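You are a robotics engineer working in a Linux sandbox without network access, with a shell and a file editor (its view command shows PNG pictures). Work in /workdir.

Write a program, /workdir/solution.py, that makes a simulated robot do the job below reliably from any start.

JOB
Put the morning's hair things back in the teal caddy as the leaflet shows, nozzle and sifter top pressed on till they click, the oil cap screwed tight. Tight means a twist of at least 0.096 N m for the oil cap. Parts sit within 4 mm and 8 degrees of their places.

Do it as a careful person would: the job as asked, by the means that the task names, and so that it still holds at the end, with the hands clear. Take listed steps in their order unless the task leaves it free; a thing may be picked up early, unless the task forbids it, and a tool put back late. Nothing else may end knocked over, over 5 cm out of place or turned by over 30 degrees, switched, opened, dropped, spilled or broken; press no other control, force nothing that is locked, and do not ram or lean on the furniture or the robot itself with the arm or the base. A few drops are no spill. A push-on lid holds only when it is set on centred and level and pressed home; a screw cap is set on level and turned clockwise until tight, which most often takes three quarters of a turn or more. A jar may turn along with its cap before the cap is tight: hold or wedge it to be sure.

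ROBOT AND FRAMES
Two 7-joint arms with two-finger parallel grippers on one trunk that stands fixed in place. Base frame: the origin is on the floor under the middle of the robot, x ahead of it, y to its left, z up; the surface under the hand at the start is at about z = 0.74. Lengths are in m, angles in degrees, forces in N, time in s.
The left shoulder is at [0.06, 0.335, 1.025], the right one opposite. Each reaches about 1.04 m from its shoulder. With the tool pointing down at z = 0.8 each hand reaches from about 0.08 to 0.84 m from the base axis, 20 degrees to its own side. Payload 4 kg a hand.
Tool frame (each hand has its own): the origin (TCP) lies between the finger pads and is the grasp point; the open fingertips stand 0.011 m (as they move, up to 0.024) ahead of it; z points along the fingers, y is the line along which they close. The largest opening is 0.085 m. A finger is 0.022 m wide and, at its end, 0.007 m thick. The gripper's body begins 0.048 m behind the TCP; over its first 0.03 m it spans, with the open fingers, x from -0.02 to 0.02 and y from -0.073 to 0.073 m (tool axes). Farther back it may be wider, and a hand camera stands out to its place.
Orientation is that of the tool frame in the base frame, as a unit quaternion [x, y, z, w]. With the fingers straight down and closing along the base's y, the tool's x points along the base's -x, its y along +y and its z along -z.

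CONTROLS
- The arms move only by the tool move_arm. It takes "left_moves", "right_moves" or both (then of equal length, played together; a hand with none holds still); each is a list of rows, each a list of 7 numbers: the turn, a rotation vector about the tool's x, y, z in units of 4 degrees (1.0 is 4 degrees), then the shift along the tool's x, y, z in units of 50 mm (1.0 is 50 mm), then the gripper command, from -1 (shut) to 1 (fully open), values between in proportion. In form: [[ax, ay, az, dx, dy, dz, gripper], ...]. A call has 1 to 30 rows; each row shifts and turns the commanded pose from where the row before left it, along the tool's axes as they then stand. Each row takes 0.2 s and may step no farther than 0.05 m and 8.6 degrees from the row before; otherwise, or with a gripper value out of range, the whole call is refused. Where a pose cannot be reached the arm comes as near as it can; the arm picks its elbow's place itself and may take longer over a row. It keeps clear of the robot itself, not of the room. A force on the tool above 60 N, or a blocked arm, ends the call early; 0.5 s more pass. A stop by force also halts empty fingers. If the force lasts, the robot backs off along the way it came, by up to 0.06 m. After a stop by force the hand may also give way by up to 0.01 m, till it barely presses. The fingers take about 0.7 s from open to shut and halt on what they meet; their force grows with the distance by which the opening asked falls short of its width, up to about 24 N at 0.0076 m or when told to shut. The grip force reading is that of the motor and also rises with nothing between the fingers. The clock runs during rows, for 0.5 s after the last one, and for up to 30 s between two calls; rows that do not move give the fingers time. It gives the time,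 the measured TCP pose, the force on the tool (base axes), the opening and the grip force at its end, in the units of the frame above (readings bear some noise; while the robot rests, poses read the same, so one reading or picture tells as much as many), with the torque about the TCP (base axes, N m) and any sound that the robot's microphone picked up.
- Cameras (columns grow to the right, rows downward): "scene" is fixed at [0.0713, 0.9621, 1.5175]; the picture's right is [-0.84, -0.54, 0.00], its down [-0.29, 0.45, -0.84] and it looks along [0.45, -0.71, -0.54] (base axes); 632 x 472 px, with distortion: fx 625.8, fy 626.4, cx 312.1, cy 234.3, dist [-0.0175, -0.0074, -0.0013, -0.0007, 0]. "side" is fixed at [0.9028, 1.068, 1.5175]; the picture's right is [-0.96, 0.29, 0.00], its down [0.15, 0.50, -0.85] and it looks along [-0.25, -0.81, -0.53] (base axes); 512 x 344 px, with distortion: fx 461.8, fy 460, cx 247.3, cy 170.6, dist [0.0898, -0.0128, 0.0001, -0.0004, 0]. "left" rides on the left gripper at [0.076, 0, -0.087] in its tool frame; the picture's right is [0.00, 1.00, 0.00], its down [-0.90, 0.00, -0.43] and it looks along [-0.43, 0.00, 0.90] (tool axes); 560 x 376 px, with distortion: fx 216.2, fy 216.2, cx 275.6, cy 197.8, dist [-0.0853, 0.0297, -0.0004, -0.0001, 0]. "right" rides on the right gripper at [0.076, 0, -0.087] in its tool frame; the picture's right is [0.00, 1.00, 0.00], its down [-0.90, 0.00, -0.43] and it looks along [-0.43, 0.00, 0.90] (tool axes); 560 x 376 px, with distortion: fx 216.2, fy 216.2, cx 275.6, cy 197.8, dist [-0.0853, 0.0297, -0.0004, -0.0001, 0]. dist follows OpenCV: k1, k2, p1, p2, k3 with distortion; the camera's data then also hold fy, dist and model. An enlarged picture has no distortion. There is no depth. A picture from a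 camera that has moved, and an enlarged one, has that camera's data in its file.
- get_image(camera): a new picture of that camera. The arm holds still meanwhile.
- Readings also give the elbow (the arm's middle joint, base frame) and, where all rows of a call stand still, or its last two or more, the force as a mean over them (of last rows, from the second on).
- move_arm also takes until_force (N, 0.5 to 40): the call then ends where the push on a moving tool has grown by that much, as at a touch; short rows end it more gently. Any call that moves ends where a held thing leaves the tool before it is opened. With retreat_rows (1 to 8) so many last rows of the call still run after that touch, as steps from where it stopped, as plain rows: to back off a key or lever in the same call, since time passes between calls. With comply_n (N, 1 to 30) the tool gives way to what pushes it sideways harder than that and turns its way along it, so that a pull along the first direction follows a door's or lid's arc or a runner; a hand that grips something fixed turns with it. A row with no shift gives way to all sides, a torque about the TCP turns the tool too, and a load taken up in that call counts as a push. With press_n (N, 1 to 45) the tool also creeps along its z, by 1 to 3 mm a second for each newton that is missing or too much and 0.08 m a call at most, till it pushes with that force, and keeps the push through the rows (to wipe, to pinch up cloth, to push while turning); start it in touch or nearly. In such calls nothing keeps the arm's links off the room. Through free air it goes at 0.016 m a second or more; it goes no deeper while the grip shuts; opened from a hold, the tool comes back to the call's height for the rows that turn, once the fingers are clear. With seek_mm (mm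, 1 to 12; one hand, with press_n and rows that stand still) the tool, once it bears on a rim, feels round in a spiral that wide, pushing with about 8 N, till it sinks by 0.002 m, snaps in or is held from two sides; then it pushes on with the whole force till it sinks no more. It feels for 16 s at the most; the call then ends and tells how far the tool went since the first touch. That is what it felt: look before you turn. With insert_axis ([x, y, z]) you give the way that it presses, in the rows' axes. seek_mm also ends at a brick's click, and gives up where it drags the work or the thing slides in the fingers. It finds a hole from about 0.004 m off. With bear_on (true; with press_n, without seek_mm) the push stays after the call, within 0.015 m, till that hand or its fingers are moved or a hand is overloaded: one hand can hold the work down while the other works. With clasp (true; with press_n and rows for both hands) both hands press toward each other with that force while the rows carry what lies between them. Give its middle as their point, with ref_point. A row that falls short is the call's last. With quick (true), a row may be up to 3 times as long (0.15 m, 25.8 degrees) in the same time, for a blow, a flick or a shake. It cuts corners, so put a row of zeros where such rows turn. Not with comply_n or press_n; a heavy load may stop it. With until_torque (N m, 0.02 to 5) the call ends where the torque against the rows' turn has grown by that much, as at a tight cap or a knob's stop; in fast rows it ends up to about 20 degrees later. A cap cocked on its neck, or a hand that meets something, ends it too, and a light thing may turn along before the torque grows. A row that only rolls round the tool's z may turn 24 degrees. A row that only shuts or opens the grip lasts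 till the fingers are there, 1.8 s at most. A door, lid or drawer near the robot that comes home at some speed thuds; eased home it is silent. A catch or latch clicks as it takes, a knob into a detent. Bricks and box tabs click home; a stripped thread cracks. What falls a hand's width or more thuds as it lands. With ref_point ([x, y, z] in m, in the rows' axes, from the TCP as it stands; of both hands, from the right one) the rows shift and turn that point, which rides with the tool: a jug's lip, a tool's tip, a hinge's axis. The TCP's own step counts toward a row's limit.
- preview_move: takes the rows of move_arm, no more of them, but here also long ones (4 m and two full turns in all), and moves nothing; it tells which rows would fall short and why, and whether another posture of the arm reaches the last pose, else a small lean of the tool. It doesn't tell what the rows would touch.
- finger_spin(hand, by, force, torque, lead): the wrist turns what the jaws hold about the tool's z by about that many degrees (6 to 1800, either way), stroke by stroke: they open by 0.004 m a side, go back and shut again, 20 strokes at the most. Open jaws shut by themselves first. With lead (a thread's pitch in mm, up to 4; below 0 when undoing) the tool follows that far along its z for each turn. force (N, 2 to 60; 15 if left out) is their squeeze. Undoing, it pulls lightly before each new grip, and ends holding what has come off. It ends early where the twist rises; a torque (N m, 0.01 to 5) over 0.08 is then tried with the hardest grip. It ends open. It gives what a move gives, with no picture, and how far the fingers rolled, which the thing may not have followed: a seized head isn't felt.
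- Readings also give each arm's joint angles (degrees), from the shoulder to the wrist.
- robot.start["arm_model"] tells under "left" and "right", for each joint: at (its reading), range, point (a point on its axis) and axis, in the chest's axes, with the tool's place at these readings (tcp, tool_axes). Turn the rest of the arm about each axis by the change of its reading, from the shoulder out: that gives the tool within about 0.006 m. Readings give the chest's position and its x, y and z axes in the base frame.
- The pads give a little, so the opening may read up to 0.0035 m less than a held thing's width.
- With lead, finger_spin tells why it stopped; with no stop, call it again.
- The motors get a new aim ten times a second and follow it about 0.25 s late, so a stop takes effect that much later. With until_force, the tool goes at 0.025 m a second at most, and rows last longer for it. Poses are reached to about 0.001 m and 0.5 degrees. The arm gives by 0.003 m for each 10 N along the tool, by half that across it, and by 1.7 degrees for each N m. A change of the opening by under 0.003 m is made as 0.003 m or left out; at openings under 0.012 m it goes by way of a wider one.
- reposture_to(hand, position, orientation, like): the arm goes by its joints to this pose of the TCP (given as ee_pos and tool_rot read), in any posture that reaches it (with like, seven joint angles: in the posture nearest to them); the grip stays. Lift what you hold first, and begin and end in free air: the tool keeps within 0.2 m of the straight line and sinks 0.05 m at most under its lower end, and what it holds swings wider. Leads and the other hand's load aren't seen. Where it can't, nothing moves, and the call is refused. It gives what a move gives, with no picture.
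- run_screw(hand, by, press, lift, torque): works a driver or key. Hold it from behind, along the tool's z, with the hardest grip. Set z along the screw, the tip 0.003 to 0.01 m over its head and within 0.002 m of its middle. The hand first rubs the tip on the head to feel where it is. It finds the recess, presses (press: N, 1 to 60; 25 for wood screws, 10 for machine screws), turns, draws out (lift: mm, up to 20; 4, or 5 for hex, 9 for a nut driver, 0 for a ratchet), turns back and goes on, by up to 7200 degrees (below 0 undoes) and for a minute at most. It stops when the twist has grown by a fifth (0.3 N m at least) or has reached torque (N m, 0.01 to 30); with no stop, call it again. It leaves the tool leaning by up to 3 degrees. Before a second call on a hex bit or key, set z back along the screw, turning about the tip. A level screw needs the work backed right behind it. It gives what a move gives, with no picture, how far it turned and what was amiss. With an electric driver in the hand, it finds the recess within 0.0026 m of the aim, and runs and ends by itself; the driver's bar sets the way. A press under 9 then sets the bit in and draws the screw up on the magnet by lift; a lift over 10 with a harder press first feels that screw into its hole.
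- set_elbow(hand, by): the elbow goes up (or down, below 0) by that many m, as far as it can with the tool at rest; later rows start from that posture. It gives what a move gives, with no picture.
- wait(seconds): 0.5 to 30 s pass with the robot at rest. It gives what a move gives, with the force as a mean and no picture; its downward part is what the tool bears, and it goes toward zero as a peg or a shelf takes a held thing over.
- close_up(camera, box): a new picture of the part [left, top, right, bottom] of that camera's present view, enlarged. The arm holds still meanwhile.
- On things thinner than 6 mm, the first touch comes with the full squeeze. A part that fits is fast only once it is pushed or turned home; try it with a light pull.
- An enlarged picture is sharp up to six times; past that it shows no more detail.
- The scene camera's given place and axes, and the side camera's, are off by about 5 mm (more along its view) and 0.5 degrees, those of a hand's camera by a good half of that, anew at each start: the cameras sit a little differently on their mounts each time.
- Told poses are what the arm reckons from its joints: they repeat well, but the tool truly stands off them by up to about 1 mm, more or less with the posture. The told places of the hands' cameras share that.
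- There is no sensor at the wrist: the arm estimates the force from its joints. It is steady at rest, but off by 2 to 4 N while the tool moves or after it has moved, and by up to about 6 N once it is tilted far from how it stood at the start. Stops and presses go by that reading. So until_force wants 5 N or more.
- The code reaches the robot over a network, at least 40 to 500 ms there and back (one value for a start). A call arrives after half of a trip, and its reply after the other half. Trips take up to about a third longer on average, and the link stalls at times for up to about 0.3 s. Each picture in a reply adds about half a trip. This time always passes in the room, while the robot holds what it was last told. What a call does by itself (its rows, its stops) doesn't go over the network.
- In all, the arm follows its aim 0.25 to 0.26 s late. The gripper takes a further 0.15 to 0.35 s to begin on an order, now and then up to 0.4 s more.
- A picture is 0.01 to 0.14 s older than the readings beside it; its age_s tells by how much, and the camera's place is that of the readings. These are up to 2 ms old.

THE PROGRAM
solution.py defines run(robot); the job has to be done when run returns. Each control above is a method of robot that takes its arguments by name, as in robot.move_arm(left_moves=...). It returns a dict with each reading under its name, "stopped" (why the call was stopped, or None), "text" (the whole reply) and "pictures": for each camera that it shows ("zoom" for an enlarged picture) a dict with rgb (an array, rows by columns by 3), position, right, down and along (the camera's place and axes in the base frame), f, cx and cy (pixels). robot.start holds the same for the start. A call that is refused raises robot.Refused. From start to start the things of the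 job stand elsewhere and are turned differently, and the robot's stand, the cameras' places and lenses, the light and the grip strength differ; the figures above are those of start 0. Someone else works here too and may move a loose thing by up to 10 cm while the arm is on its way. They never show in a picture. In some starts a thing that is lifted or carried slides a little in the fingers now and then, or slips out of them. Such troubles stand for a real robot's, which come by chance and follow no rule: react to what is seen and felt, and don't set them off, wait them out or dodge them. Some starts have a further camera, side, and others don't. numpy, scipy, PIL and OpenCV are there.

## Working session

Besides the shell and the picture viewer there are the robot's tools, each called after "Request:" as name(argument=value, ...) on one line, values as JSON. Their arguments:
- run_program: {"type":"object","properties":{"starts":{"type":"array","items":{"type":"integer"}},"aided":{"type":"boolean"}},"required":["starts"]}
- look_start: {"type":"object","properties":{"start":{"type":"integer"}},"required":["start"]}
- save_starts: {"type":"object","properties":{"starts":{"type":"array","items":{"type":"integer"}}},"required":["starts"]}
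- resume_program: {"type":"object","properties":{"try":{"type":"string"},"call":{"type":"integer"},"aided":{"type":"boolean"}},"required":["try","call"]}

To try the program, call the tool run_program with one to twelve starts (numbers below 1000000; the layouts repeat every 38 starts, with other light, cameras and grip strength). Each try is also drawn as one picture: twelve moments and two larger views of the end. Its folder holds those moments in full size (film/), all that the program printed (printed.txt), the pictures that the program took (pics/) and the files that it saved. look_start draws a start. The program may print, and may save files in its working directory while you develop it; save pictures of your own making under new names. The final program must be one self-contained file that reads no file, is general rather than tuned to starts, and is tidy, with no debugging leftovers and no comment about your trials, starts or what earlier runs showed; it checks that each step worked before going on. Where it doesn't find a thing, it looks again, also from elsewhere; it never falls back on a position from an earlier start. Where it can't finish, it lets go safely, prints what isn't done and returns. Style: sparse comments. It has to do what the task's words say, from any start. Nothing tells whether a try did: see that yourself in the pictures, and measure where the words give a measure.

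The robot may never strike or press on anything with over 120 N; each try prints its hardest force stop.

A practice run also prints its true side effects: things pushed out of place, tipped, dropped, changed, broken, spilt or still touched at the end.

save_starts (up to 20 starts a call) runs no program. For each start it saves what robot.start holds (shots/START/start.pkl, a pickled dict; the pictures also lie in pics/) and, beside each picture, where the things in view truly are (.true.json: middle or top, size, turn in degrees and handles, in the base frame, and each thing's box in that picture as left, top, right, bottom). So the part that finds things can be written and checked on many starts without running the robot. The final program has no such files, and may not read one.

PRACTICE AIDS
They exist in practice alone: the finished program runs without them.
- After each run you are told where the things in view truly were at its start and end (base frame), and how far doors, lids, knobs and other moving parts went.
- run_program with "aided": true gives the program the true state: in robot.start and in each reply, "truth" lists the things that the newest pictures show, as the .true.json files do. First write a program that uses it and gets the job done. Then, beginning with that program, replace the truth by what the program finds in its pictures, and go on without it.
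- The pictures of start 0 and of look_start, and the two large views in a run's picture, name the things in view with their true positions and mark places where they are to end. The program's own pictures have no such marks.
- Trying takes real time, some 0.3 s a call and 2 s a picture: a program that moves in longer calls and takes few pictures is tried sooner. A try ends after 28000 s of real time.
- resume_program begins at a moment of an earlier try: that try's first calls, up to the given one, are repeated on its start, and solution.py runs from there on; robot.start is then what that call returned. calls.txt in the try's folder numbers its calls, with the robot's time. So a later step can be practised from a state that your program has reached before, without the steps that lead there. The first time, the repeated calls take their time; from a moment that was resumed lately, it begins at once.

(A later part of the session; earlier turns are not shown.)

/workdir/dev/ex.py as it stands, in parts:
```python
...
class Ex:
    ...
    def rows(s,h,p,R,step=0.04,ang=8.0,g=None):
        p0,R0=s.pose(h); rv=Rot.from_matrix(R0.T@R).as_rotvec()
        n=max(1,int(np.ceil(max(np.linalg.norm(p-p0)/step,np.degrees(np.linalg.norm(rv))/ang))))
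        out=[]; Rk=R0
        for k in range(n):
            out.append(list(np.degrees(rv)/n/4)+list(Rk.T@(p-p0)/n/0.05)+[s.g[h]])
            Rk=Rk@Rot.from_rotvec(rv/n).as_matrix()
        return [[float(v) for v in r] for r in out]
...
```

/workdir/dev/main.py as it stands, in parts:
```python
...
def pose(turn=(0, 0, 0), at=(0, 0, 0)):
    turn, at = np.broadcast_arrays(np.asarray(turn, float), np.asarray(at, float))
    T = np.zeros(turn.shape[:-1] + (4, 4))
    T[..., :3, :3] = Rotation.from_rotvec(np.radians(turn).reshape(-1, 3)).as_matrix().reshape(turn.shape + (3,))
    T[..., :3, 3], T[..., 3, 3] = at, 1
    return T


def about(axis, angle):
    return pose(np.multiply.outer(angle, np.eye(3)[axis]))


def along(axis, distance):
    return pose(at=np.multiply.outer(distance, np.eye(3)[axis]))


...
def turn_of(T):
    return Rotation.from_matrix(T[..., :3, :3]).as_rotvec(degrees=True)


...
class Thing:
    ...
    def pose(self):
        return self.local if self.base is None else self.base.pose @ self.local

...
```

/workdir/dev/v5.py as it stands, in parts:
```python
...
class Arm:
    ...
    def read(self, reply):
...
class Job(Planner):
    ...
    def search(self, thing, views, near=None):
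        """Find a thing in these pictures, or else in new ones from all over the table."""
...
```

Request:
run_program(starts=[2044,2045,2046,2047,2048,2049,2050])

```text
start 2044: the program ran to its end; ended at 569 s after 390 calls; force stops 0; side effects: none; picture: runs/051_start2044/film.png
truly, at the start (base frame, m): hair care caddy middle [0.498, 0.135, 0.774], turned -166.0 degrees; coconut oil bottle middle [0.404, 0.306, 0.794], turned -87.0 degrees; powder shaker middle [0.684, -0.273, 0.798], turned 61.0 degrees; hair band jar middle [0.562, -0.052, 0.769], turned -116.0 degrees; small hairbrush middle [0.575, -0.136, 0.752], turned -83.0 degrees; wide-tooth comb middle [0.571, 0.445, 0.759], turned -52.0 degrees; dripper nozzle middle [0.649, 0.446, 0.76], turned 174.0 degrees; oil cap middle [0.693, 0.122, 0.762], turned 62.0 degrees; sifter top middle [0.725, -0.1, 0.75], turned -157.0 degrees; wooden rest middle [0.585, 0.427, 0.748], turned -52.0 degrees
truly, at the end (base frame, m): hair care caddy middle [0.498, 0.135, 0.774], turned -166.0 degrees; coconut oil bottle middle [0.57, 0.184, 0.808], turned -168.0 degrees; powder shaker middle [0.411, 0.144, 0.812], turned -166.0 degrees; hair band jar middle [0.49, 0.168, 0.783], turned -102.0 degrees; small hairbrush middle [0.55, 0.109, 0.839], turned -166.0 degrees; wide-tooth comb middle [0.455, 0.082, 0.841], turned -166.0 degrees; dripper nozzle middle [0.57, 0.184, 0.869], turned 141.0 degrees; oil cap middle [0.57, 0.184, 0.867], turned 59.0 degrees; sifter top middle [0.411, 0.144, 0.869], turned -142.0 degrees
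Everything is back in the caddy.

start 2045: the program ran to its end; ended at 796 s after 495 calls; force stops 0; side effects: none; picture: runs/051_start2045/film.png
truly, at the start (base frame, m): hair care caddy middle [0.437, 0.137, 0.774], turned 89.0 degrees; coconut oil bottle middle [0.61, 0.206, 0.794], turned -78.0 degrees; powder shaker middle [0.604, -0.028, 0.798], turned 153.0 degrees; hair band jar middle [0.667, 0.069, 0.769], turned 64.0 degrees; small hairbrush middle [0.587, -0.184, 0.752], turned -80.0 degrees; wide-tooth comb middle [0.527, 0.431, 0.759], turned -100.0 degrees; dripper nozzle middle [0.547, 0.109, 0.754], turned -153.0 degrees; oil cap middle [0.555, 0.281, 0.762], turned -165.0 degrees; sifter top middle [0.462, -0.081, 0.75], turned 62.0 degrees; wooden rest middle [0.523, 0.408, 0.748], turned -100.0 degrees; medium heated roller middle [0.538, 0.56, 0.771], turned 90.0 degrees; heater lead middle [0.631, 0.525, 0.743]; large heated roller middle [0.608, 0.56, 0.771], turned 90.0 degrees; small heated roller middle [0.678, 0.56, 0.771], turned 90.0 degrees; large heated roller middle [0.538, 0.63, 0.771], turned 90.0 degrees; small heated roller middle [0.608, 0.63, 0.771], turned 90.0 degrees
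truly, at the end (base frame, m): hair care caddy middle [0.437, 0.137, 0.774], turned 89.0 degrees; coconut oil bottle middle [0.465, 0.054, 0.808], turned -93.0 degrees; powder shaker middle [0.467, 0.218, 0.812], turned 88.0 degrees; hair band jar middle [0.47, 0.136, 0.783], turned 153.0 degrees; small hairbrush middle [0.398, 0.092, 0.839], turned 89.0 degrees; wide-tooth comb middle [0.396, 0.193, 0.841], turned 88.0 degrees; dripper nozzle middle [0.465, 0.054, 0.87], turned -25.0 degrees; oil cap middle [0.465, 0.054, 0.867], turned 163.0 degrees; sifter top middle [0.467, 0.218, 0.869], turned 106.0 degrees
Trouble: the nozzle did not go in.
Trouble: the nozzle does not sit in its place.
Everything is back in the caddy.

start 2046: the program ran to its end; ended at 622 s after 464 calls; force stops 0; side effects: none; picture: runs/051_start2046/film.png
truly, at the start (base frame, m): hair care caddy middle [0.573, 0.07, 0.774], turned -90.0 degrees; coconut oil bottle middle [0.701, 0.173, 0.794], turned 130.0 degrees; powder shaker middle [0.701, 0.042, 0.798], turned -34.0 degrees; hair band jar middle [0.438, 0.105, 0.769], turned 98.0 degrees; small hairbrush middle [0.638, -0.196, 0.752], turned -103.0 degrees; wide-tooth comb middle [0.674, 0.404, 0.759], turned -113.0 degrees; dripper nozzle middle [0.434, 0.174, 0.754], turned -42.0 degrees; oil cap middle [0.444, 0.296, 0.762], turned -129.0 degrees; sifter top middle [0.502, -0.121, 0.75], turned -112.0 degrees; caddy leaflet middle [0.858, 0.072, 0.873], turned -91.0 degrees
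truly, at the end (base frame, m): hair care caddy middle [0.573, 0.07, 0.774], turned -90.0 degrees; coconut oil bottle middle [0.543, 0.152, 0.808], turned 88.0 degrees; powder shaker middle [0.542, -0.012, 0.812], turned -88.0 degrees; hair band jar middle [0.539, 0.07, 0.783], turned 69.0 degrees; small hairbrush middle [0.611, 0.115, 0.839], turned -90.0 degrees; wide-tooth comb middle [0.614, 0.014, 0.841], turned -91.0 degrees; dripper nozzle middle [0.543, 0.152, 0.87], turned -56.0 degrees; oil cap middle [0.543, 0.152, 0.867], turned -160.0 degrees; sifter top middle [0.542, -0.012, 0.869], turned -94.0 degrees
Trouble: the comb did not go in.
Trouble: the comb did not go in.
Trouble: the comb did not go in.
Everything is back in the caddy.

start 2047: the program ran to its end; ended at 556 s after 376 calls; force stops 0; side effects: none; picture: runs/051_start2047/film.png
truly, at the start (base frame, m): hair care caddy middle [0.567, 0.033, 0.774], turned -89.0 degrees; coconut oil bottle middle [0.369, 0.277, 0.794], turned -47.0 degrees; powder shaker middle [0.465, -0.158, 0.798], turned 99.0 degrees; hair band jar middle [0.69, -0.059, 0.769], turned 82.0 degrees; small hairbrush middle [0.607, -0.222, 0.752], turned -59.0 degrees; wide-tooth comb middle [0.561, 0.408, 0.759], turned -85.0 degrees; dripper nozzle middle [0.704, 0.239, 0.754], turned 7.0 degrees; oil cap middle [0.688, 0.014, 0.762], turned -36.0 degrees; sifter top middle [0.413, 0.136, 0.75], turned -59.0 degrees; wooden rest middle [0.563, 0.385, 0.748], turned -85.0 degrees; medium heated roller middle [0.538, 0.56, 0.771], turned 90.0 degrees; heater lead middle [0.631, 0.525, 0.743]; large heated roller middle [0.608, 0.56, 0.771], turned 90.0 degrees; caddy leaflet middle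 [0.843, 0.025, 0.873], turned -92.0 degrees; small heated roller middle [0.678, 0.56, 0.771], turned 90.0 degrees
truly, at the end (base frame, m): hair care caddy middle [0.567, 0.033, 0.774], turned -89.0 degrees; coconut oil bottle middle [0.536, 0.115, 0.808], turned -91.0 degrees; powder shaker middle [0.538, -0.048, 0.812], turned -90.0 degrees; hair band jar middle [0.534, 0.033, 0.783], turned 53.0 degrees; small hairbrush middle [0.605, 0.078, 0.839], turned -90.0 degrees; wide-tooth comb middle [0.61, -0.02, 0.841], turned -91.0 degrees; dripper nozzle middle [0.536, 0.115, 0.869], turned 5.0 degrees; oil cap middle [0.536, 0.115, 0.867], turned -36.0 degrees; sifter top middle [0.538, -0.048, 0.869], turned -73.0 degrees
Everything is back in the caddy.

start 2048: the program ran to its end; ended at 582 s after 423 calls; force stops 0; side effects: none; picture: runs/051_start2048/film.png
truly, at the start (base frame, m): hair care caddy middle [0.711, 0.025, 0.774], turned -122.0 degrees; coconut oil bottle middle [0.511, -0.054, 0.794], turned 82.0 degrees; powder shaker middle [0.699, -0.364, 0.798], turned 93.0 degrees; hair band jar middle [0.792, -0.203, 0.769], turned -29.0 degrees; small hairbrush middle [0.677, -0.285, 0.752], turned -93.0 degrees; wide-tooth comb middle [0.611, 0.332, 0.759], turned -85.0 degrees; dripper nozzle middle [0.79, 0.26, 0.754], turned 110.0 degrees; oil cap middle [0.744, 0.229, 0.762], turned -79.0 degrees; sifter top middle [0.578, -0.175, 0.75], turned -160.0 degrees; wooden rest middle [0.613, 0.309, 0.748], turned -85.0 degrees; medium heated roller middle [0.638, 0.51, 0.771], turned 90.0 degrees; large heated roller middle [0.708, 0.51, 0.771], turned 90.0 degrees; heater lead middle [0.731, 0.475, 0.743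]
truly, at the end (base frame, m): hair care caddy middle [0.71, 0.026, 0.774], turned -122.0 degrees; coconut oil bottle middle [0.728, 0.111, 0.808], turned 56.0 degrees; powder shaker middle [0.642, -0.029, 0.812], turned -120.0 degrees; hair band jar middle [0.682, 0.044, 0.783], turned -10.0 degrees; small hairbrush middle [0.766, 0.044, 0.839], turned -121.0 degrees; wide-tooth comb middle [0.718, -0.042, 0.841], turned -122.0 degrees; dripper nozzle middle [0.727, 0.111, 0.87], turned 77.0 degrees; oil cap middle [0.728, 0.111, 0.867], turned -95.0 degrees; sifter top middle [0.642, -0.029, 0.869], turned -164.0 degrees
Everything is back in the caddy.

start 2049: the program ran to its end; ended at 536 s after 397 calls; force stops 0; side effects: none; picture: runs/051_start2049/film.png
truly, at the start (base frame, m): hair care caddy middle [0.636, 0.14, 0.774], turned -89.0 degrees; coconut oil bottle middle [0.428, 0.189, 0.794], turned -113.0 degrees; powder shaker middle [0.698, -0.079, 0.798], turned -142.0 degrees; hair band jar middle [0.445, -0.058, 0.769], turned 88.0 degrees; small hairbrush middle [0.701, -0.165, 0.752], turned -93.0 degrees; wide-tooth comb middle [0.683, 0.464, 0.759], turned -80.0 degrees; dripper nozzle middle [0.774, 0.335, 0.754], turned 12.0 degrees; oil cap middle [0.784, 0.093, 0.762], turned -101.0 degrees; sifter top middle [0.766, 0.01, 0.75], turned -37.0 degrees; wooden rest middle [0.686, 0.441, 0.748], turned -80.0 degrees; medium heated roller middle [0.588, 0.61, 0.771], turned 90.0 degrees; large heated roller middle [0.658, 0.61, 0.771], turned 90.0 degrees; heater lead middle [0.681, 0.575, 0.743]; small heated roller middle [0.728, 0.61, 0.771], turned 90.0 degrees; large heated roller middle [0.588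, 0.68, 0.771], turned 90.0 degrees; small heated roller middle [0.658, 0.68, 0.771], turned 90.0 degrees
truly, at the end (base frame, m): hair care caddy middle [0.636, 0.14, 0.774], turned -89.0 degrees; coconut oil bottle middle [0.604, 0.222, 0.808], turned -91.0 degrees; powder shaker middle [0.607, 0.058, 0.812], turned -87.0 degrees; hair band jar middle [0.602, 0.14, 0.783], turned -107.0 degrees; small hairbrush middle [0.673, 0.186, 0.839], turned -89.0 degrees; wide-tooth comb middle [0.679, 0.087, 0.841], turned -90.0 degrees; dripper nozzle middle [0.604, 0.222, 0.87], turned -5.0 degrees; oil cap middle [0.604, 0.222, 0.867], turned -101.0 degrees; sifter top middle [0.607, 0.058, 0.869], turned -33.0 degrees
Everything is back in the caddy.

start 2050: the program ran to its end; ended at 569 s after 425 calls; force stops 0; side effects: none; picture: runs/051_start2050/film.png
truly, at the start (base frame, m): hair care caddy middle [0.659, 0.021, 0.774], turned -170.0 degrees; coconut oil bottle middle [0.437, 0.131, 0.794], turned 152.0 degrees; powder shaker middle [0.591, -0.161, 0.798], turned 129.0 degrees; hair band jar middle [0.605, -0.405, 0.769], turned -77.0 degrees; small hairbrush middle [0.623, -0.311, 0.752], turned -86.0 degrees; wide-tooth comb middle [0.586, 0.322, 0.759], turned -85.0 degrees; dripper nozzle middle [0.641, 0.205, 0.754], turned 35.0 degrees; oil cap middle [0.523, -0.106, 0.762], turned 112.0 degrees; sifter top middle [0.489, -0.252, 0.75], turned 126.0 degrees; wooden rest middle [0.588, 0.3, 0.748], turned -85.0 degrees
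truly, at the end (base frame, m): hair care caddy middle [0.659, 0.021, 0.774], turned -170.0 degrees; coconut oil bottle middle [0.735, 0.065, 0.808], turned -172.0 degrees; powder shaker middle [0.574, 0.036, 0.812], turned -169.0 degrees; hair band jar middle [0.653, 0.054, 0.783], turned -22.0 degrees; small hairbrush middle [0.711, -0.009, 0.839], turned -169.0 degrees; wide-tooth comb middle [0.613, -0.029, 0.841], turned -170.0 degrees; dripper nozzle middle [0.735, 0.065, 0.869], turned -14.0 degrees; oil cap middle [0.735, 0.065, 0.867], turned 150.0 degrees; sifter top middle [0.574, 0.036, 0.869], turned 151.0 degrees
Everything is back in the caddy.
```

```bash
cd /workdir; cat dev/solution_dbg.py; cat dev/solution_res.py; ls runs/050_start2042/pics/*.png | xargs -n1 basename | awk -F_ '$1>120 && $1<240' | tr '\n' ' '; echo; awk '$1>=128 && $1<=205 {printf "%s:%s:%s ", $1,$2,substr($4,1,1)}' runs/050_start2042/calls.txt; echo; echo; awk '{printf "%s", substr($4,1,1)}' runs/050_start2038/calls.txt
```

```text
import sys
sys.path.insert(0, '/workdir/dev')
from dbg import run
import sys, json
sys.path[:0] = ['/workdir/dev']
import dbg
from dbg import *
def run(robot):
    cases = json.load(open('/workdir/dev/resume.json'))
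    t = robot.start['time_s']
    for snap_, when in cases:
        if abs(when - t) < 0.3: break
    else: print('no case', t); return
    job, args = dbg.resume(robot, '/workdir/runs/' + snap_)
    th = args[0] if isinstance(args[0], Thing) else args[0].held
    th.fallen = True
    for arm in job.arms: arm.read(robot.start)
    for step in (lambda: job.put(th)), job.withdraw:
        try: step()
        except Trouble as e: print('Giving up', e)
    print(th.name, th.placed, th.fast, err(th))
128_zoom.png 131_left.png 132_scene.png 133_zoom.png 135_zoom.png 142_zoom.png 143_zoom.png 144_zoom.png 146_zoom.png 147_zoom.png 148_zoom.png 150_zoom.png 151_zoom.png 152_zoom.png 159_zoom.png 161_zoom.png 162_zoom.png 198_zoom.png 199_zoom.png 200_zoom.png 201_zoom.png 202_zoom.png 203_zoom.png 208_right.png 209_scene.png 210_zoom.png 213_left.png 214_scene.png 215_zoom.png 217_zoom.png 225_zoom.png 226_zoom.png 227_zoom.png 230_zoom.png 231_zoom.png 232_zoom.png 234_zoom.png 235_zoom.png 236_zoom.png 
128:163.5:c 129:165.0:m 130:165.1:c 131:165.2:c 132:165.4:c 133:166.8:m 134:168.3:m 135:169.3:m 136:170.5:m 137:171.7:m 138:171.8:c 139:173.9:m 140:174.0:c 141:174.4:c 142:177.1:m 143:178.9:m 144:181.1:m 145:181.9:m 146:182.7:m 147:183.4:m 148:184.6:m 149:186.6:m 150:188.0:m 151:195.0:m 152:196.2:m 153:201.2:m 154:202.0:m 155:203.4:m 156:210.6:m 157:211.4:m 158:212.2:m 159:213.0:m 160:214.6:m 161:218.7:m 162:220.4:m 163:221.8:m 164:222.6:m 165:223.4:m 166:224.2:m 167:225.0:m 168:226.0:m 169:226.8:m 170:227.9:m 171:228.9:m 172:229.0:c 173:229.2:c 174:229.3:c 175:230.0:c 176:230.2:c 177:230.4:c 178:234.0:m 179:239.2:m 180:239.9:m 181:240.1:g 182:240.2:g 183:240.4:c 184:244.9:m 185:248.8:m 186:248.9:g 187:249.1:g 188:249.2:c 189:251.0:m 190:251.1:c 191:253.6:m 192:254.4:m 193:255.2:m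 194:256.0:m 195:258.8:m 196:260.7:m 197:261.9:m 198:262.0:c 199:262.1:c 200:262.3:c 201:266.8:m 202:266.9:c 203:267.1:c 204:267.2:c 205:268.8:m 

mmgcmgcmgcmgcmmgcmgcmgcmgcmccmgcmmgcccmggcmggcmcmmmmmcccmmcccmcccmmmmmcmcmggcmcmmmmmcccmcccmcccmmmmmmmmmcmggcmcmmmmmmccccccmcccmmmmggcmcmmmmmmcccmcccmcccmmmccccccmmcccmmmmggcmcmmmmmccccccmcccmmmmggcmcmmmmmccccccmcccmmmmggcmcmmmmmccccccmcccmmmmggcmcmmmmmccccccmcccmmmmggcmcmmmmmccccccmcccmmmmggcmcmmmmmcccccccccmcccmmmmggcmcmmmmmmmccccccmcccmmmmggcmcmmmmmmccccccmcccmmmmggcmcmmmmmccccccmcccmmmmggcmcmmmmmccccccmcccmmmmggcmcmmmmmccccccmcccmmmmggcmcmmmmmcccccccccmcccmmmmggcmcmmmmmmccccccmcccmmmmggcmcmmmmmccccccmcccmmmmggcmcmmmmmccccccmcccmmmmggcmcmmmmmccccccmcccmmmmggcmcmmmmmccccccmcccmmmmggcmcmmmmmcccccccccmcccmmmmggcmcmmmmmccccccmcccmmmmggcmcmmmmmcccmcccmcccmmmmmmcmccmmmmmmmmmmmmmmmmmmmmmmmmmmmmmmmmmmmmmmmmmmmmmmmmmmmmmmmmmmmmmmmmmmmmmmmmmccccccmggcmmmggcmmggcmcmmmmmcccmcccmmcccmmmmmmcmcmcmcmcmggcmcmmmmmcccmmcccmcccmmmmmmmmmmcmcmcmcmcmggcmcmmmmmcccmcccmcccmmmmmmcmmggcmcmmmmmcccmsmcccmcmmmmmmwccmmmcccmcccmmmmmmcmcccmggcmcmmmmmccccccmcccmmmmmggcmcmmmmmmmcccmcccmsmsmcmmmmmmwccmmmmcccmcccmmmmcmcccmmm
```

```bash
cd /workdir; cat dev/dbg.py; cp dev/solution_dbg.py solution.py
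```

```text
"""Debug wrapper: logs calls, saves overlays and job snapshots, compares with truth when aided."""
import sys, os, time, pickle, functools, traceback
sys.path[:0] = ['/workdir/dev', '/workdir']
import numpy as np, cv2
import main as M
from main import *
N={'caddy':'hair care caddy','wooden rest':'wooden rest','oil bottle':'coconut oil bottle','nozzle':'dripper nozzle','oil cap':'oil cap','powder shaker':'powder shaker','sifter top':'sifter top','hair band jar':'hair band jar','hairbrush':'small hairbrush','comb':'wide-tooth comb'}
np.set_printoptions(precision=1, suppress=True, linewidth=200)
S = dict(depth=0, t=0, call=0, truth={}, ov=0, job=None, log=None, snap=0)
def log(*a):
    if S['log']:
        print('%6.1f c%-3d' % (S['t'], S['call']), '  ' * S['depth'], *a, file=S['log'], flush=True)
def note_truth(r):
    t = r.get('truth')
    if isinstance(t, dict): t = t.get('things', t)
    for x in t or []:
        if isinstance(x, dict): S['truth'][x['name']] = dict(x, at=S['t'])
class Proxy:
    def __init__(s, robot):
        s._r = robot; s.start = robot.start; s.Refused = robot.Refused; note_truth(robot.start)
        import json, zlib
        cfg = json.load(open('/workdir/dev/hooks.json')); rng = np.random.default_rng(zlib.crc32(repr(s.start['left_ee_pos']).encode()) + cfg.get('seed', 0))
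        if rng.random() < cfg.get('no_side', 0):
            s.start = dict(s.start, pictures={k: v for k, v in s.start['pictures'].items() if k != 'side'}); print('[no side]')
        s.drops = {n: int(rng.integers(*(r if len(r) == 2 else r[1:]))) for n, r in cfg.get('drops', {}).items() if len(r) == 2 or rng.random() < r[0]}
    def __getattr__(s, name):
        if name.startswith('_'): raise AttributeError(name)
        f = getattr(s._r, name)
        def call(**k):
            S['call'] += 1
            d = ' '.join(f'{a}={len(v) if a.endswith("moves") else np.round(v,2).tolist() if not isinstance(v,str) else v}' for a, v in k.items())
            held = [a for a in S['job'].arms if a.held and a.name + '_moves' in k] if S['job'] else []
            if held and len(k) == 1 and held[0].held.name in s.drops:
                key, name_ = next(iter(k)), held[0].held.name; rows = k[key]
                if len(rows) > 1 and s.drops[name_] < len(rows):
                    n = s.drops.pop(name_); z = [0.] * 6
                    k = {key: rows[:n] + [z + [min(1, (held[0].width + 9) / 42.5 - 1)]] * 3}; r = f(**k); k = {key: [z + [-1]]}
                    log('DROP', name_); print('[drop %s at %s]' % (name_, np.round(1000 * np.array(r[key[:-6] + '_ee_pos']))))
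                elif len(rows) > 1: s.drops[name_] -= len(rows)
            try: r = f(**k)
            except Exception as e:
                log('!!', name, d, 'REFUSED', e); raise
            S['t'] = r.get('time_s', S['t']); note_truth(r)
            h = 'left' if 'left_moves' in k or k.get('hand') == 'left' else 'right' if 'right_moves' in k or k.get('hand') == 'right' else None
            x = ''
            if h: x = f"-> {1000*np.array(r[h+'_ee_pos'])} o={1000*r[h+'_opening']:.1f} F={np.array(r[h+'_force'])} Tz={r[h+'_wrist_torque'][2]:.2f} q={np.round(r[h+'_joint angles']).astype(int)}"
            extra = [l for l in r.get('text', '').split('\n') if l.strip() and not l.startswith(('time_s', 'left_', 'right_', 'chest', 'truth'))]
            log('>', name, d, x, ('STOP ' + str(r['stopped'])) if r.get('stopped') else '', '|'.join(extra)[:300] if name not in ('get_image', 'close_up') else '')
            return r
        return call
def err(th):
    tr = S['truth'].get(N[th.name])
    if tr is None or th.local is None: return ''
    T = th.pose; c = apply(T, [(th.points.min(0) + th.points.max(0)) / 2])[0]
    ye = wrap(np.degrees(np.arctan2(T[1, 0], T[0, 0])) - tr['yaw'], 360 if th.name in('caddy','powder shaker') else 180 if th.step == 90 else th.step) if th.step or th.name == 'powder shaker' else 0
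    return f"[{th.name} at {c} err {c - 1000*np.array(tr['centre'])} yaw_err {ye:.1f} tilt {angle_between(T[:3,2],np.array([0,0,1.])):.1f}/{tr['tilt']} age {S['t']-tr['at']:.0f}]"
def draw(view, thing, T, im, colour, others=(), k=1):
    try: _, px, _ = view.outline(thing, T, others)
    except Exception: return
    for u, v in px[::2]: cv2.circle(im, (int((u + .5) * k * 8 - 4), int((v + .5) * k * 8 - 4)), 7, colour, -1, cv2.LINE_AA, 3)
def overlay(tag, views, items):
    ims = []
    for v in views[:4]:
        im = np.ascontiguousarray(v.rgb[..., ::-1]).copy()
        for th, T, col, others in items: draw(v, th, T, im, col, others)
        ims.append(cv2.resize(im, (int(im.shape[1] * 376 / im.shape[0]), 376)))
    S['ov'] += 1; name = 'ov/%03d_%s.jpg' % (S['ov'], tag.replace(' ', '_'))
    cv2.imwrite(name, np.hstack(ims)); return name
def _vstate(s):
    d = dict(s.__dict__); d.pop('smooth'); d['masks'] = {}; d['rgb'] = cv2.imencode('.png', s.rgb)[1]; d['clear'] = np.packbits(s.clear); return d
def _vset(s, d):
    s.__dict__.update(d); s.rgb = cv2.imdecode(d['rgb'], 1); s.clear = np.unpackbits(d['clear'])[:s.rgb.shape[0]*s.rgb.shape[1]].reshape(s.rgb.shape[:2]) > 0
    s.smooth = cv2.GaussianBlur(np.log(s.rgb.astype(np.float32) + 25), (0, 0), 0.8)
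View.__getstate__, View.__setstate__ = _vstate, _vset
View.__copy__ = lambda s: (lambda n: (n.__dict__.update(s.__dict__), n)[1])(object.__new__(View))
Arm.__getstate__ = lambda s: {k: v for k, v in s.__dict__.items() if k != 'robot'}
def snap(tag, job, args, keep=False):
    S['snap'] += 1; name = 'snap/%03d_%s.pkl' % (S['snap'], tag)
    state = {k: v for k, v in job.__dict__.items() if k != 'robot' and (keep or k not in ('views',))}
    try: pickle.dump((state, args, S['truth']), open(name, 'wb'))
    except Exception as e: return 'nosnap'
    return name
def load(name):
    state, args, truth = pickle.load(open(name, 'rb')); job = object.__new__(Job); job.__dict__.update(state); S['truth'] = truth; S['job'] = job
    caddy, board, items = catalogue(); job.__dict__.setdefault('shunned', [])
    for old, new in zip((job.caddy, job.board, *job.items), (caddy, board, *items)):
        keep = {k: v for k, v in old.__dict__.items() if k in ('base', 'local', 'lost', 'parent', 'placed', 'fast', 'facing_known', 'fallen', 'misses')}
        for arm in job.arms:
            for g in ('top', 'side', 'under'):
                if getattr(arm, 'grips', 0) is getattr(old, g, None): arm.grips = getattr(new, g)
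        old.__dict__.update(new.__dict__); old.__dict__.update(keep)
    if not hasattr(job, 'surveyed'): job.surveyed, job.extent = True, np.array([[400, 0, 0], [job.back, 0, 0]])
    for arm in job.arms: arm.home = np.array([330, 340 * arm.side, 1150])
    for n, v in job.first.items(): v.camera.noise = 0.15 if n in ('left', 'right') else 0.5
    return job, args
def short(a):
    if isinstance(a, (Thing, Arm)): return a.name
    if isinstance(a, np.ndarray): return str(a[:3, 3] if a.shape == (4, 4) else a if a.size < 8 else a.shape)
    if isinstance(a, (tuple, list)): return '(' + ','.join(map(short, a[:5])) + ')'
    if isinstance(a, (float, np.floating)): return '%.2f' % a
    return str(a) if isinstance(a, (int, str, bool, type(None), np.integer, np.bool_)) else type(a).__name__
def traced(cls, name, snapped):
    f = getattr(cls, name)
    @functools.wraps(f)
    def g(self, *a, **k):
        S['job'] = self
        if name.startswith('choose') and S.get('inplan'): return f(self, *a, **k)
        s = snap(name, self, a, name in ('survey', 'search', 'find_front')) if snapped else ''
        log(name, *map(short, a), s); S['depth'] += 1; t0 = time.process_time()
        if name.startswith('choose'): S['inplan'] = True
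        try: r = f(self, *a, **k)
        except Exception as e:
            log('raised', type(e).__name__, e); raise
        finally:
            S['depth'] -= 1
            if name.startswith('choose'): S['inplan'] = False
        things = [x for x in a if isinstance(x, Thing)] + [x.held for x in a if isinstance(x, Arm) and x.held]
        if name in ('calibrate', 'measure_seat'): things = [self.caddy] + [t.parent for t in things if t.parent is not self.caddy]
        if name == 'survey':
            for th in (self.caddy, self.board, *self.items): log('  ', err(th))
            for i in range(0, len(self.views), 4):
                overlay('survey', self.views[i:i+4], [(th, th.pose, (0, 0, 255), ()) for th in (self.caddy, self.board, *self.items)])
        if name == 'calibrate':
            for n, v in self.first.items(): log('  mount', n, turn_of(v.camera.mount).round(2).tolist(), v.camera.mount[:3, 3])
        if r is not None or things: log('=', name, short(r), 'cpu %.1f' % (time.process_time() - t0), *([] if name.startswith('choose') else map(err, things)))
        return r
    setattr(cls, name, g)
def install():
    if S.get('done'): return
    S['done'] = True
    quiet = {'spheres','around','look','look_at','possible','other','ground','room','rate','rate_grips','rate_pick','rate_place','lift','sampled','play','found','watchers','settle','height_in_seat','views_of_held','fence_in','stand_ins','park','travel','route','choose_view'}
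    for cls in (Planner, Job):
        for name, f in list(vars(cls).items()):
            if callable(f) and not isinstance(f, staticmethod) and not name.startswith('_') and name not in quiet:
                traced(cls, name, name.startswith(('measure', 'read_', 'choose', 'check', 'notice', 'survey')))
    route = Planner.route
    def r2(self, *a):
        try: return route(self, *a)
        except Trouble:
            log('route failed', snap('route', self, a)); raise
    Planner.route = r2
    fit0 = M.fit
    def fit2(views, thing, T, spread, axes=None, others=()):
        R = fit0(views, thing, T, spread, axes, others)
        n = overlay(thing.name, views, [(thing, T, (255, 128, 0), others), (thing, R, (0, 0, 255), others)])
        D = inv(T @ thing.middle) @ R @ thing.middle
        log('fit', thing.name, 'moved', D[:3, 3], turn_of(D), 'match', [round(float(edge_match([v], thing, R, others)), 2) for v in views], n)
        return R
    M.fit = fit2
PLACES = {'oil bottle': (-82, -30, 808, 180), 'oil cap': (-82, -30, 867, 0), 'powder shaker': (82, -30, 812, 360), 'sifter top': (82, -30, 869.5, 0), 'hair band jar': (0, -34, 783, 0), 'hairbrush': (-45, 37.4, 839, 360), 'comb': (54, 42, 841, 360)}
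def report():
    c = S['truth']['hair care caddy']; T = pose((0, 0, c['yaw']), [1000 * c['centre'][0], 1000 * c['centre'][1], 0]); out = []
    for n, (x, y, z, per) in PLACES.items():
        t = S['truth'][N[n]]; d = apply(inv(T), [1000 * np.array(t['centre'])])[0] - [x, y, z]
        out.append('%s %.1f' % (n.split()[-1], norm(d)) + ('/%.0f' % wrap(t['yaw'] - c['yaw'], per) if per else '') + ('/t%d' % t['tilt'] if t['tilt'] > 1 else ''))
    print('ERR', ', '.join(out))
def run(robot):
    for d in ('ov', 'snap'): os.makedirs(d, exist_ok=True)
    S.update(depth=0, t=0, call=0, truth={}, ov=0, snap=0, log=open('log.txt', 'w'))
    install(); t0 = time.time()
    try: M.run(Proxy(robot))
    except Exception:
        log(traceback.format_exc()); print(traceback.format_exc().strip().split('\n')[-1] if 'Trouble' in traceback.format_exc()[-200:] else traceback.format_exc()[-500:])
    try: report()
    except Exception as e: pass
    print('sim %.0f s, real %.0f s, calls %d' % (S['t'], time.time() - t0, S['call']))
def resume(robot, name):
    for d in ('ov', 'snap'): os.makedirs(d, exist_ok=True)
    S.update(depth=0, t=0, call=0, truth={}, ov=0, snap=0, log=open('log.txt', 'w'))
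    install(); job, args = load(name); job.robot = Proxy(robot)
    job.views = getattr(job, 'views', [])
    for arm in job.arms: arm.robot = job.robot
    return job, args
```

Request:
run_program(starts=[2042,2038])

```text
start 2042: the program ran to its end; ended at 597 s after 427 calls; force stops 0; side effects: none; picture: runs/052_start2042/film.png
truly, at the start (base frame, m): hair care caddy middle [0.66, -0.018, 0.774], turned -97.0 degrees; coconut oil bottle middle [0.514, 0.149, 0.794], turned 0.0 degrees; powder shaker middle [0.814, 0.077, 0.798], turned -14.0 degrees; hair band jar middle [0.504, -0.078, 0.769], turned 178.0 degrees; small hairbrush middle [0.723, -0.261, 0.752], turned -70.0 degrees; wide-tooth comb middle [0.683, 0.353, 0.759], turned -98.0 degrees; dripper nozzle middle [0.721, 0.147, 0.754], turned -81.0 degrees; oil cap middle [0.478, 0.073, 0.762], turned -124.0 degrees; sifter top middle [0.703, -0.397, 0.75], turned 29.0 degrees; wooden rest middle [0.679, 0.331, 0.748], turned -98.0 degrees; medium heated roller middle [0.638, 0.51, 0.771], turned 90.0 degrees; large heated roller middle [0.708, 0.51, 0.771], turned 90.0 degrees; heater lead middle [0.731, 0.475, 0.743]
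truly, at the end (base frame, m): hair care caddy middle [0.66, -0.018, 0.774], turned -97.0 degrees; coconut oil bottle middle [0.641, 0.068, 0.808], turned -99.0 degrees; powder shaker middle [0.62, -0.095, 0.812], turned -97.0 degrees; hair band jar middle [0.627, -0.014, 0.783], turned 152.0 degrees; small hairbrush middle [0.704, 0.022, 0.839], turned -98.0 degrees; wide-tooth comb middle [0.696, -0.077, 0.841], turned -97.0 degrees; oil cap middle [0.641, 0.068, 0.867], turned -117.0 degrees; sifter top middle [0.62, -0.095, 0.869], turned 63.0 degrees
Trouble: the hair band jar is not where it was thought to be.
Everything is back in the caddy.
sim 597 s, real 1357 s, calls 427

start 2038: the program ran to its end; ended at 888 s after 631 calls; force stops 0; side effects: none; picture: runs/052_start2038/film.png
truly, at the start (base frame, m): hair care caddy middle [0.747, 0.107, 0.774], turned 94.0 degrees; coconut oil bottle middle [0.65, 0.336, 0.794], turned 170.0 degrees; powder shaker middle [0.629, 0.0, 0.798], turned 86.0 degrees; hair band jar middle [0.509, 0.007, 0.769], turned -107.0 degrees; small hairbrush middle [0.642, -0.104, 0.752], turned -67.0 degrees; wide-tooth comb middle [0.657, 0.454, 0.759], turned -86.0 degrees; dripper nozzle middle [0.784, 0.293, 0.754], turned 97.0 degrees; oil cap middle [0.582, 0.298, 0.762], turned 74.0 degrees; sifter top middle [0.513, 0.116, 0.75], turned 88.0 degrees; wooden rest middle [0.658, 0.431, 0.748], turned -86.0 degrees
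truly, at the end (base frame, m): hair care caddy middle [0.747, 0.107, 0.774], turned 94.0 degrees; coconut oil bottle middle [0.783, 0.027, 0.808], turned -88.0 degrees; powder shaker middle [0.771, 0.19, 0.812], turned 90.0 degrees; hair band jar middle [0.782, 0.11, 0.783], turned -73.0 degrees; small hairbrush middle [0.713, 0.06, 0.839], turned 97.0 degrees; wide-tooth comb middle [0.702, 0.16, 0.841], turned 93.0 degrees; oil cap middle [0.783, 0.027, 0.867], turned 32.0 degrees; sifter top middle [0.771, 0.19, 0.869], turned 18.0 degrees
Trouble: the oil bottle slipped out of the fingers.
Trouble: the nozzle is not where it was thought to be.
Trouble: the nozzle could not be gripped where it was.
Trouble: the fingers met something on their way to the nozzle.
Trouble: the hairbrush slipped out of the fingers.
Trouble: the comb slipped out of the fingers.
Everything is back in the caddy.
sim 888 s, real 1855 s, calls 631
```

```bash
cd /workdir; cat > dev/solution_tw.py <<'EOF'
import sys, json
sys.path[:0] = ['/workdir/dev']
import numpy as np
from main import *
np.set_printoptions(precision=2, suppress=True, linewidth=200)
def run(robot):
    st = dict(robot.start); 
    def rd(r, n):
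        return pose(Rotation.from_quat(r[n+'_tool_rot']).as_rotvec(degrees=True), 1000*np.array(r[n+'_ee_pos']))
    n = min(('left','right'), key=lambda n: st[n+'_opening'])
    def show(tag, r):
        T = rd(r, n)
        print(tag, T[:3,3].round(1), 'yaw %.0f' % np.degrees(np.arctan2(T[1,1],T[0,1])), 'F', np.array(r[n+'_force']), 'T', np.array(r[n+'_wrist_torque']), 'o %.1f g %.0f' % (1000*r[n+'_opening'], r[n+'_gripper_force']), r.get('stopped') or '', r.get('heard') or '')
    T = rd(st, n); print(n, 'tool z', T[:3,2], st[n+'_joint angles']); show('start', st)
    def cap():
        r = robot.get_image(camera=n); t = r['truth']; t = t.get('things', t) if isinstance(t, dict) else t
        c = [x for x in t if x['name'] == 'oil cap'][0]; print('cap', c['centre'], c['yaw'], c['tilt']); return 1000*np.array(c['centre'])
    c = cap(); A = pose(at=c)
    for k in range(14):
        U = along(Z, -7*3/360) @ A @ about(Z, -7) @ inv(A) @ T; s = inv(T) @ U; T = U
        r = robot.move_arm(**{n+'_moves': [[*map(float, turn_of(s)/4), *map(float, s[:3,3]/50), -1.0]]}); show(k, r)
        if k % 5 == 4: cap()
    r = robot.move_arm(**{n+'_moves': [[0.]*6+[0.06]]}); show('open', r); cap()
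EOF
cp dev/solution_tw.py solution.py; grep -n "screw" runs/052_start2042/log.txt | head; awk '/ screw /,/= screw/' runs/052_start2042/log.txt | grep "move_arm" | cut -c1-170 | head -70
```

```text
560: 189.8 c147        screw oil cap 
614: 264.3 c183        = screw None cpu 1.7 
 192.2 c148            > move_arm left_moves=6 -> [641.7  65.9 943.1] o=60.0 F=[ 1.1 -0.7 -1.1] Tz=0.02 q=[ 30  51  16  47 -12  84 -86]  left joints allow a turn about th
 195.4 c151          > move_arm left_moves=5 until_force=8 -> [641.9  66.4 893.4] o=45.1 F=[-0.4 -0.6  0.4] Tz=0.02 q=[ 30  53  15  52 -12  76 -86]  left joints allow a t
 197.3 c152          > move_arm left_moves=1 -> [641.9  66.5 893.8] o=29.5 F=[-0.6 -0.5  0.6] Tz=0.02 q=[ 30  53  15  52 -12  76 -86]  left joints allow a turn about the 
 204.5 c153          > move_arm left_moves=23 until_torque=0.2 -> [641.9  66.3 892.7] o=29.5 F=[-1.1  0.6  1.5] Tz=-0.04 q=[ 17  55 -20  51  17  77  70]  left joints allo
 205.7 c154          > move_arm left_moves=1 -> [642.7  66.5 891.9] o=45.6 F=[ 1.1 -0.4 -1.7] Tz=0.01 q=[ 17  54 -20  51  17  77  70]  left joints allow a turn about the 
 210.8 c155          > move_arm left_moves=22 -> [642.9  66.3 891.8] o=45.6 F=[-0.2 -1.4  0.4] Tz=0.15 q=[ 30  53  16  52 -12  76 -86]  left joints allow a turn about the
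 212.5 c156          > move_arm left_moves=1 -> [643.   66.4 891.9] o=29.3 F=[-0.6 -1.4  0.4] Tz=0.13 q=[ 30  53  16  52 -12  76 -86]  left joints allow a turn about the 
 218.6 c157          > move_arm left_moves=23 until_torque=0.2 -> [642.   66.3 890.3] o=29.3 F=[-3.4 -0.2  1.9] Tz=0.10 q=[ 17  55 -20  51  17  77  70]  left joints allow
 220.2 c158          > move_arm left_moves=1 -> [641.8  66.5 890.2] o=45.1 F=[-0.4 -1.1 -1.8] Tz=0.06 q=[ 17  55 -20  51  17  77  70]  left joints allow a turn about the 
 225.3 c159          > move_arm left_moves=22 -> [642.6  65.9 889.7] o=45.1 F=[ 0.8 -1.4 -1.3] Tz=0.25 q=[ 30  53  16  53 -13  76 -85]  left joints allow a turn about the
 226.1 c160          > move_arm left_moves=1 -> [642.6  65.9 890. ] o=45.1 F=[ 0.8 -1.3 -1.5] Tz=0.23 q=[ 30  53  16  53 -13  76 -85]  left joints allow a turn about the 
 227.8 c161          > move_arm left_moves=1 -> [642.2  65.9 890.2] o=28.8 F=[-0.4 -1.  -1.5] Tz=0.16 q=[ 30  53  16  52 -13  76 -85]  left joints allow a turn about the 
 233.0 c162          > move_arm left_moves=23 until_torque=0.2 -> [641.8  66.7 888.7] o=28.8 F=[-0.1 -0.8 -0.8] Tz=0.09 q=[ 17  54 -20  52  16  76  70]  left joints allow
 234.6 c163          > move_arm left_moves=1 -> [642.8  66.4 888.8] o=44.9 F=[ 1.5 -0.7 -0.7] Tz=0.08 q=[ 17  55 -20  51  16  77  70]  left joints allow a turn about the 
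 239.6 c164          > move_arm left_moves=22 -> [642.4  65.6 888.9] o=44.9 F=[ 0.2 -0.2 -1.6] Tz=0.15 q=[ 30  53  16  52 -13  76 -85]  left joints allow a turn about the
 241.3 c165          > move_arm left_moves=1 -> [642.3  65.8 888.9] o=29.5 F=[-0.4  0.  -1.4] Tz=0.15 q=[ 30  53  16  52 -13  76 -85]  left joints allow a turn about the 
 246.7 c166          > move_arm left_moves=23 until_torque=0.2 -> [642.4  66.2 887.5] o=29.5 F=[-1.3  0.3 -1. ] Tz=-0.12 q=[ 17  55 -20  51  17  77  69]  left joints allo
 247.9 c167          > move_arm left_moves=1 -> [642.2  66.1 887.5] o=45.6 F=[ 0.  -0.3 -1.1] Tz=-0.10 q=[ 17  54 -20  52  17  76  69]  left joints allow a turn about the
 252.9 c168          > move_arm left_moves=22 -> [642.8  66.6 887.8] o=45.6 F=[ 1.1 -0.7 -0.8] Tz=-0.09 q=[ 30  53  16  53 -13  75 -85]  left joints allow a turn about th
 253.8 c169          > move_arm left_moves=1 -> [642.4  65.6 888.7] o=45.6 F=[ 1.2 -1.  -0.6] Tz=-0.06 q=[ 30  53  16  53 -13  76 -85]  left joints allow a turn about the
 255.5 c170          > move_arm left_moves=1 -> [642.7  66.  888.8] o=29.3 F=[ 0.8 -0.5 -0.2] Tz=0.00 q=[ 30  53  16  53 -13  76 -85]  left joints allow a turn about the 
 257.2 c171          > move_arm left_moves=23 until_torque=0.2 -> [642.3  66.7 888.6] o=29.3 F=[-0.5 -0.7 -1.6] Tz=-0.14 q=[ 28  53   9  52  -8  76 -56] STOP stopped in r
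 258.0 c172          > move_arm left_moves=1 -> [642.1  66.3 888.6] o=29.3 F=[-1.6  0.3 -1.5] Tz=0.22 q=[ 27  53   8  52  -6  76 -50]  left joints allow a turn about the 
 258.8 c173          > move_arm left_moves=1 -> [642.2  66.5 888.5] o=29.3 F=[-2.2  1.1 -1.6] Tz=0.18 q=[ 27  53   6  52  -5  76 -44]  left joints allow a turn about the 
 259.6 c174          > move_arm left_moves=1 -> [642.6  66.9 888.5] o=28.8 F=[-2.7  1.2 -0.5] Tz=0.40 q=[ 26  53   5  52  -4  75 -38]  left joints allow a turn about the 
 260.4 c175          > move_arm left_moves=1 -> [641.9  66.5 888.5] o=29.3 F=[-1.9  0.8  0.4] Tz=0.38 q=[ 26  53   3  52  -3  75 -30]  left joints allow a turn about the 
 261.4 c176          > move_arm left_moves=1 -> [642.5  66.5 888.5] o=29.5 F=[-0.9  0.5 -1.4] Tz=0.27 q=[ 25  53   2  52  -1  75 -24]  left joints allow a turn about the 
 262.1 c177          > move_arm left_moves=1 -> [642.3  66.  888.6] o=29.3 F=[ 0.1  2.2 -1.8] Tz=0.18 q=[ 24  53   0  52   0  75 -18]  left joints allow a turn about the 
 263.3 c178          > move_arm left_moves=1 -> [642.2  65.2 887.7] o=45.1 F=[-0.3 -1.4 -1.5] Tz=-0.06 q=[ 24  53   0  53   0  74 -18]  left joints allow a turn about the
 264.3 c179          > move_arm left_moves=2 -> [642.1  65.2 937.4] o=45.1 F=[ 0.1  0.3 -1. ] Tz=0.11 q=[ 24  51   0  47   0  82 -18]  left joints allow a turn about the 
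```

Request:
resume_program(try="050_start2042", call=163, aided=true)

```text
start 2042: the program ran to its end; ended at 235 s after 19 calls; force stops 0; side effects: none; picture: runs/053_start2042/film.png
truly, at the start (base frame, m): hair care caddy middle [0.66, -0.018, 0.774], turned -97.0 degrees; coconut oil bottle middle [0.514, 0.149, 0.794], turned 0.0 degrees; powder shaker middle [0.814, 0.077, 0.798], turned -14.0 degrees; hair band jar middle [0.504, -0.078, 0.769], turned 178.0 degrees; small hairbrush middle [0.723, -0.261, 0.752], turned -70.0 degrees; wide-tooth comb middle [0.683, 0.353, 0.759], turned -98.0 degrees; dripper nozzle middle [0.721, 0.147, 0.754], turned -81.0 degrees; oil cap middle [0.478, 0.073, 0.762], turned -124.0 degrees; sifter top middle [0.703, -0.397, 0.75], turned 29.0 degrees; wooden rest middle [0.679, 0.331, 0.748], turned -98.0 degrees; medium heated roller middle [0.638, 0.51, 0.771], turned 90.0 degrees; large heated roller middle [0.708, 0.51, 0.771], turned 90.0 degrees; heater lead middle [0.731, 0.475, 0.743]
truly, at the end (base frame, m): hair care caddy middle [0.66, -0.018, 0.774], turned -97.0 degrees; coconut oil bottle middle [0.641, 0.068, 0.808], turned -99.0 degrees; powder shaker middle [0.814, 0.077, 0.798], turned -14.0 degrees; hair band jar middle [0.504, -0.078, 0.769], turned 178.0 degrees; small hairbrush middle [0.723, -0.261, 0.752], turned -70.0 degrees; wide-tooth comb middle [0.683, 0.353, 0.759], turned -98.0 degrees; dripper nozzle middle [0.641, 0.068, 0.869], turned -66.0 degrees; oil cap middle [0.641, 0.068, 0.869], turned 122.0 degrees; sifter top middle [0.703, -0.397, 0.75], turned 29.0 degrees; wooden rest middle [0.679, 0.331, 0.748], turned -98.0 degrees;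 caddy leaflet middle [0.965, 0.045, 0.873], turned -89.0 degrees; heater lead middle [0.731, 0.475, 0.743]
left tool z [ 0.  0. -1.] [29.0, 52.7, 11.9, 52.4, -9.6, 75.6, -69.1]
start [642.5  66.3 891. ] yaw -40 F [ 0.7  0.  -1. ] T [0.1  0.1  0.33] o 29.3 g 27 stopped in row 4 (left hand): the torque grew by the amount asked; the commanded pose is now the measured one 
cap [0.642, 0.067, 0.87] -140.0 1
0 [642.5  66.2 891. ] yaw -47 F [-0.3 -0.6 -1.2] T [0.02 0.   0.24] o 29.3 g 27  
1 [642.4  66.1 890.9] yaw -54 F [ 0.1 -1.  -1.8] T [ 0.11 -0.03  0.24] o 29.3 g 27  
2 [642.2  66.  890.9] yaw -61 F [-0.1 -0.4 -1.5] T [-0.04  0.02  0.28] o 29.3 g 27  
3 [642.1  66.1 890.8] yaw -68 F [ 0.4 -0.6 -1.7] T [0.14 0.04 0.28] o 29.3 g 27  
4 [642.   66.  890.7] yaw -75 F [-0.9 -1.  -1.6] T [ 0.36 -0.11  0.1 ] o 29.3 g 27  
cap [0.642, 0.067, 0.87] -175.0 1
5 [641.7  66.2 890.7] yaw -82 F [ 0.2 -0.1 -1.8] T [0.08 0.09 0.09] o 29.3 g 27  
6 [641.6  66.2 890.6] yaw -89 F [-0.1  0.  -0.8] T [-0.04  0.04  0.11] o 29.3 g 27  
7 [641.4  66.1 890.5] yaw -96 F [ 0.3 -0.6 -0.3] T [0.09 0.   0.09] o 29.3 g 27  
8 [641.3  66.1 890.5] yaw -103 F [ 0.2 -1.  -1.6] T [0.33 0.12 0.08] o 29.3 g 27  
9 [641.2  66.2 890.4] yaw -110 F [ 0.2 -0.9 -2.4] T [0.25 0.21 0.17] o 29.3 g 27  
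cap [0.641, 0.067, 0.869] 150.0 0
10 [641.   66.  890.1] yaw -117 F [ 0.1 -0.9 -1.8] T [ 0.31 -0.19  0.07] o 29.3 g 26  
11 [641.   66.  890.1] yaw -124 F [-1.1 -1.  -1.8] T [ 0.25 -0.3   0.17] o 29.3 g 26  
12 [641.   66.2 890. ] yaw -131 F [-0.4 -0.6  0.1] T [ 0.14 -0.12  0.02] o 29.3 g 27  
13 [641.   66.2 889.9] yaw -138 F [ 1.7 -1.4 -0.2] T [0.24 0.11 0.04] o 29.3 g 26  
open [640.9  66.2 889.8] yaw -138 F [ 1.4 -1.7 -0.9] T [0.25 0.11 0.02] o 45.1 g 0  
cap [0.641, 0.068, 0.869] 122.0 0
```

```bash
cd /workdir; cp dev/v5.py solution.py; cat > dev/t_screw.py <<'EOF'
import glob,re,numpy as np
np.set_printoptions(precision=2,suppress=True,linewidth=200)
fin=[];loose=[];H=[];H0=[];M=[];TOT=[]
for f in sorted(glob.glob('runs/0[1-5]*/log.txt')):
    L=open(f).read().split('\n'); ins=False
    for l in L:
        if re.search(r'^\s*\S+ c\d+\s+screw oil cap',l): ins=True; rows=[]; hs=[]
        elif ins and '= screw' in l:
            ins=False
            d=[(rows[i-1][1]-rows[i][1],i) for i in range(1,len(rows)) if rows[i-1][0]<33<rows[i][0]]
            if len(d)<3: continue
            fin.append(d[-1][0]); loose+=[x for x,_ in d[:-1]]; H.append(hs[-1]); H0.append(hs[0])
        elif ins and 'raised' in l: ins=False
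        elif ins:
            m=re.search(r'move_arm.* o=([\d.]+) .*Tz=(-?[\d.]+)',l)
            if m: rows.append((float(m[1]),float(m[2])))
            m=re.search(r'= check_seated (-?[\d.]+)',l)
            if m: hs.append(float(m[1]))
print(len(fin),'final drop',np.sort(fin)); loose=np.array(loose)
print(len(loose),'loose mean %.3f sd %.3f'%(loose.mean(),loose.std()),np.sort(loose)[-14:])
print('end height',np.sort(H)); print('start height',np.sort(H0))
EOF
python dev/t_screw.py
```

```text
55 final drop [0.01 0.03 0.04 0.06 0.06 0.07 0.07 0.08 0.11 0.12 0.13 0.15 0.16 0.17 0.18 0.2  0.2  0.21 0.23 0.24 0.24 0.24 0.25 0.26 0.26 0.26 0.26 0.27 0.27 0.27 0.27 0.28 0.28 0.29 0.29 0.31 0.31 0.32 0.33
 0.33 0.34 0.35 0.37 0.38 0.39 0.41 0.42 0.45 0.47 0.49 0.5  0.51 0.55 0.55 0.76]
288 loose mean 0.020 sd 0.081 [0.18 0.18 0.18 0.18 0.18 0.19 0.21 0.21 0.21 0.23 0.24 0.27 0.31 0.32]
end height [-7.28 -6.81 -6.79 -6.65 -6.53 -6.53 -6.52 -6.47 -6.21 -6.15 -6.15 -6.13 -6.11 -6.01 -5.89 -5.88 -5.84 -5.78 -5.78 -5.7  -5.67 -5.62 -5.62 -5.61 -5.59 -5.52 -5.49 -5.47 -5.47 -5.46 -5.41 -5.41 -5.34
 -5.34 -5.31 -5.3  -5.18 -5.16 -5.13 -5.1  -5.02 -5.02 -5.   -4.99 -4.84 -4.79 -4.74 -4.73 -4.69 -4.69 -4.6  -4.51 -4.38 -4.35 -4.03]
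start height [-0.42 -0.36 -0.33 -0.06 -0.04  0.1   0.11  0.15  0.15  0.15  0.19  0.21  0.21  0.21  0.22  0.25  0.27  0.35  0.38  0.41  0.43  0.44  0.63  0.64  0.69  0.7   0.7   0.72  0.76  0.77  0.82  0.86  0.88
  0.88  0.89  0.91  0.93  0.96  1.02  1.05  1.11  1.12  1.18  1.21  1.22  1.27  1.38  1.42  1.45  1.54  1.56  1.57  1.74  1.78  1.78]
```

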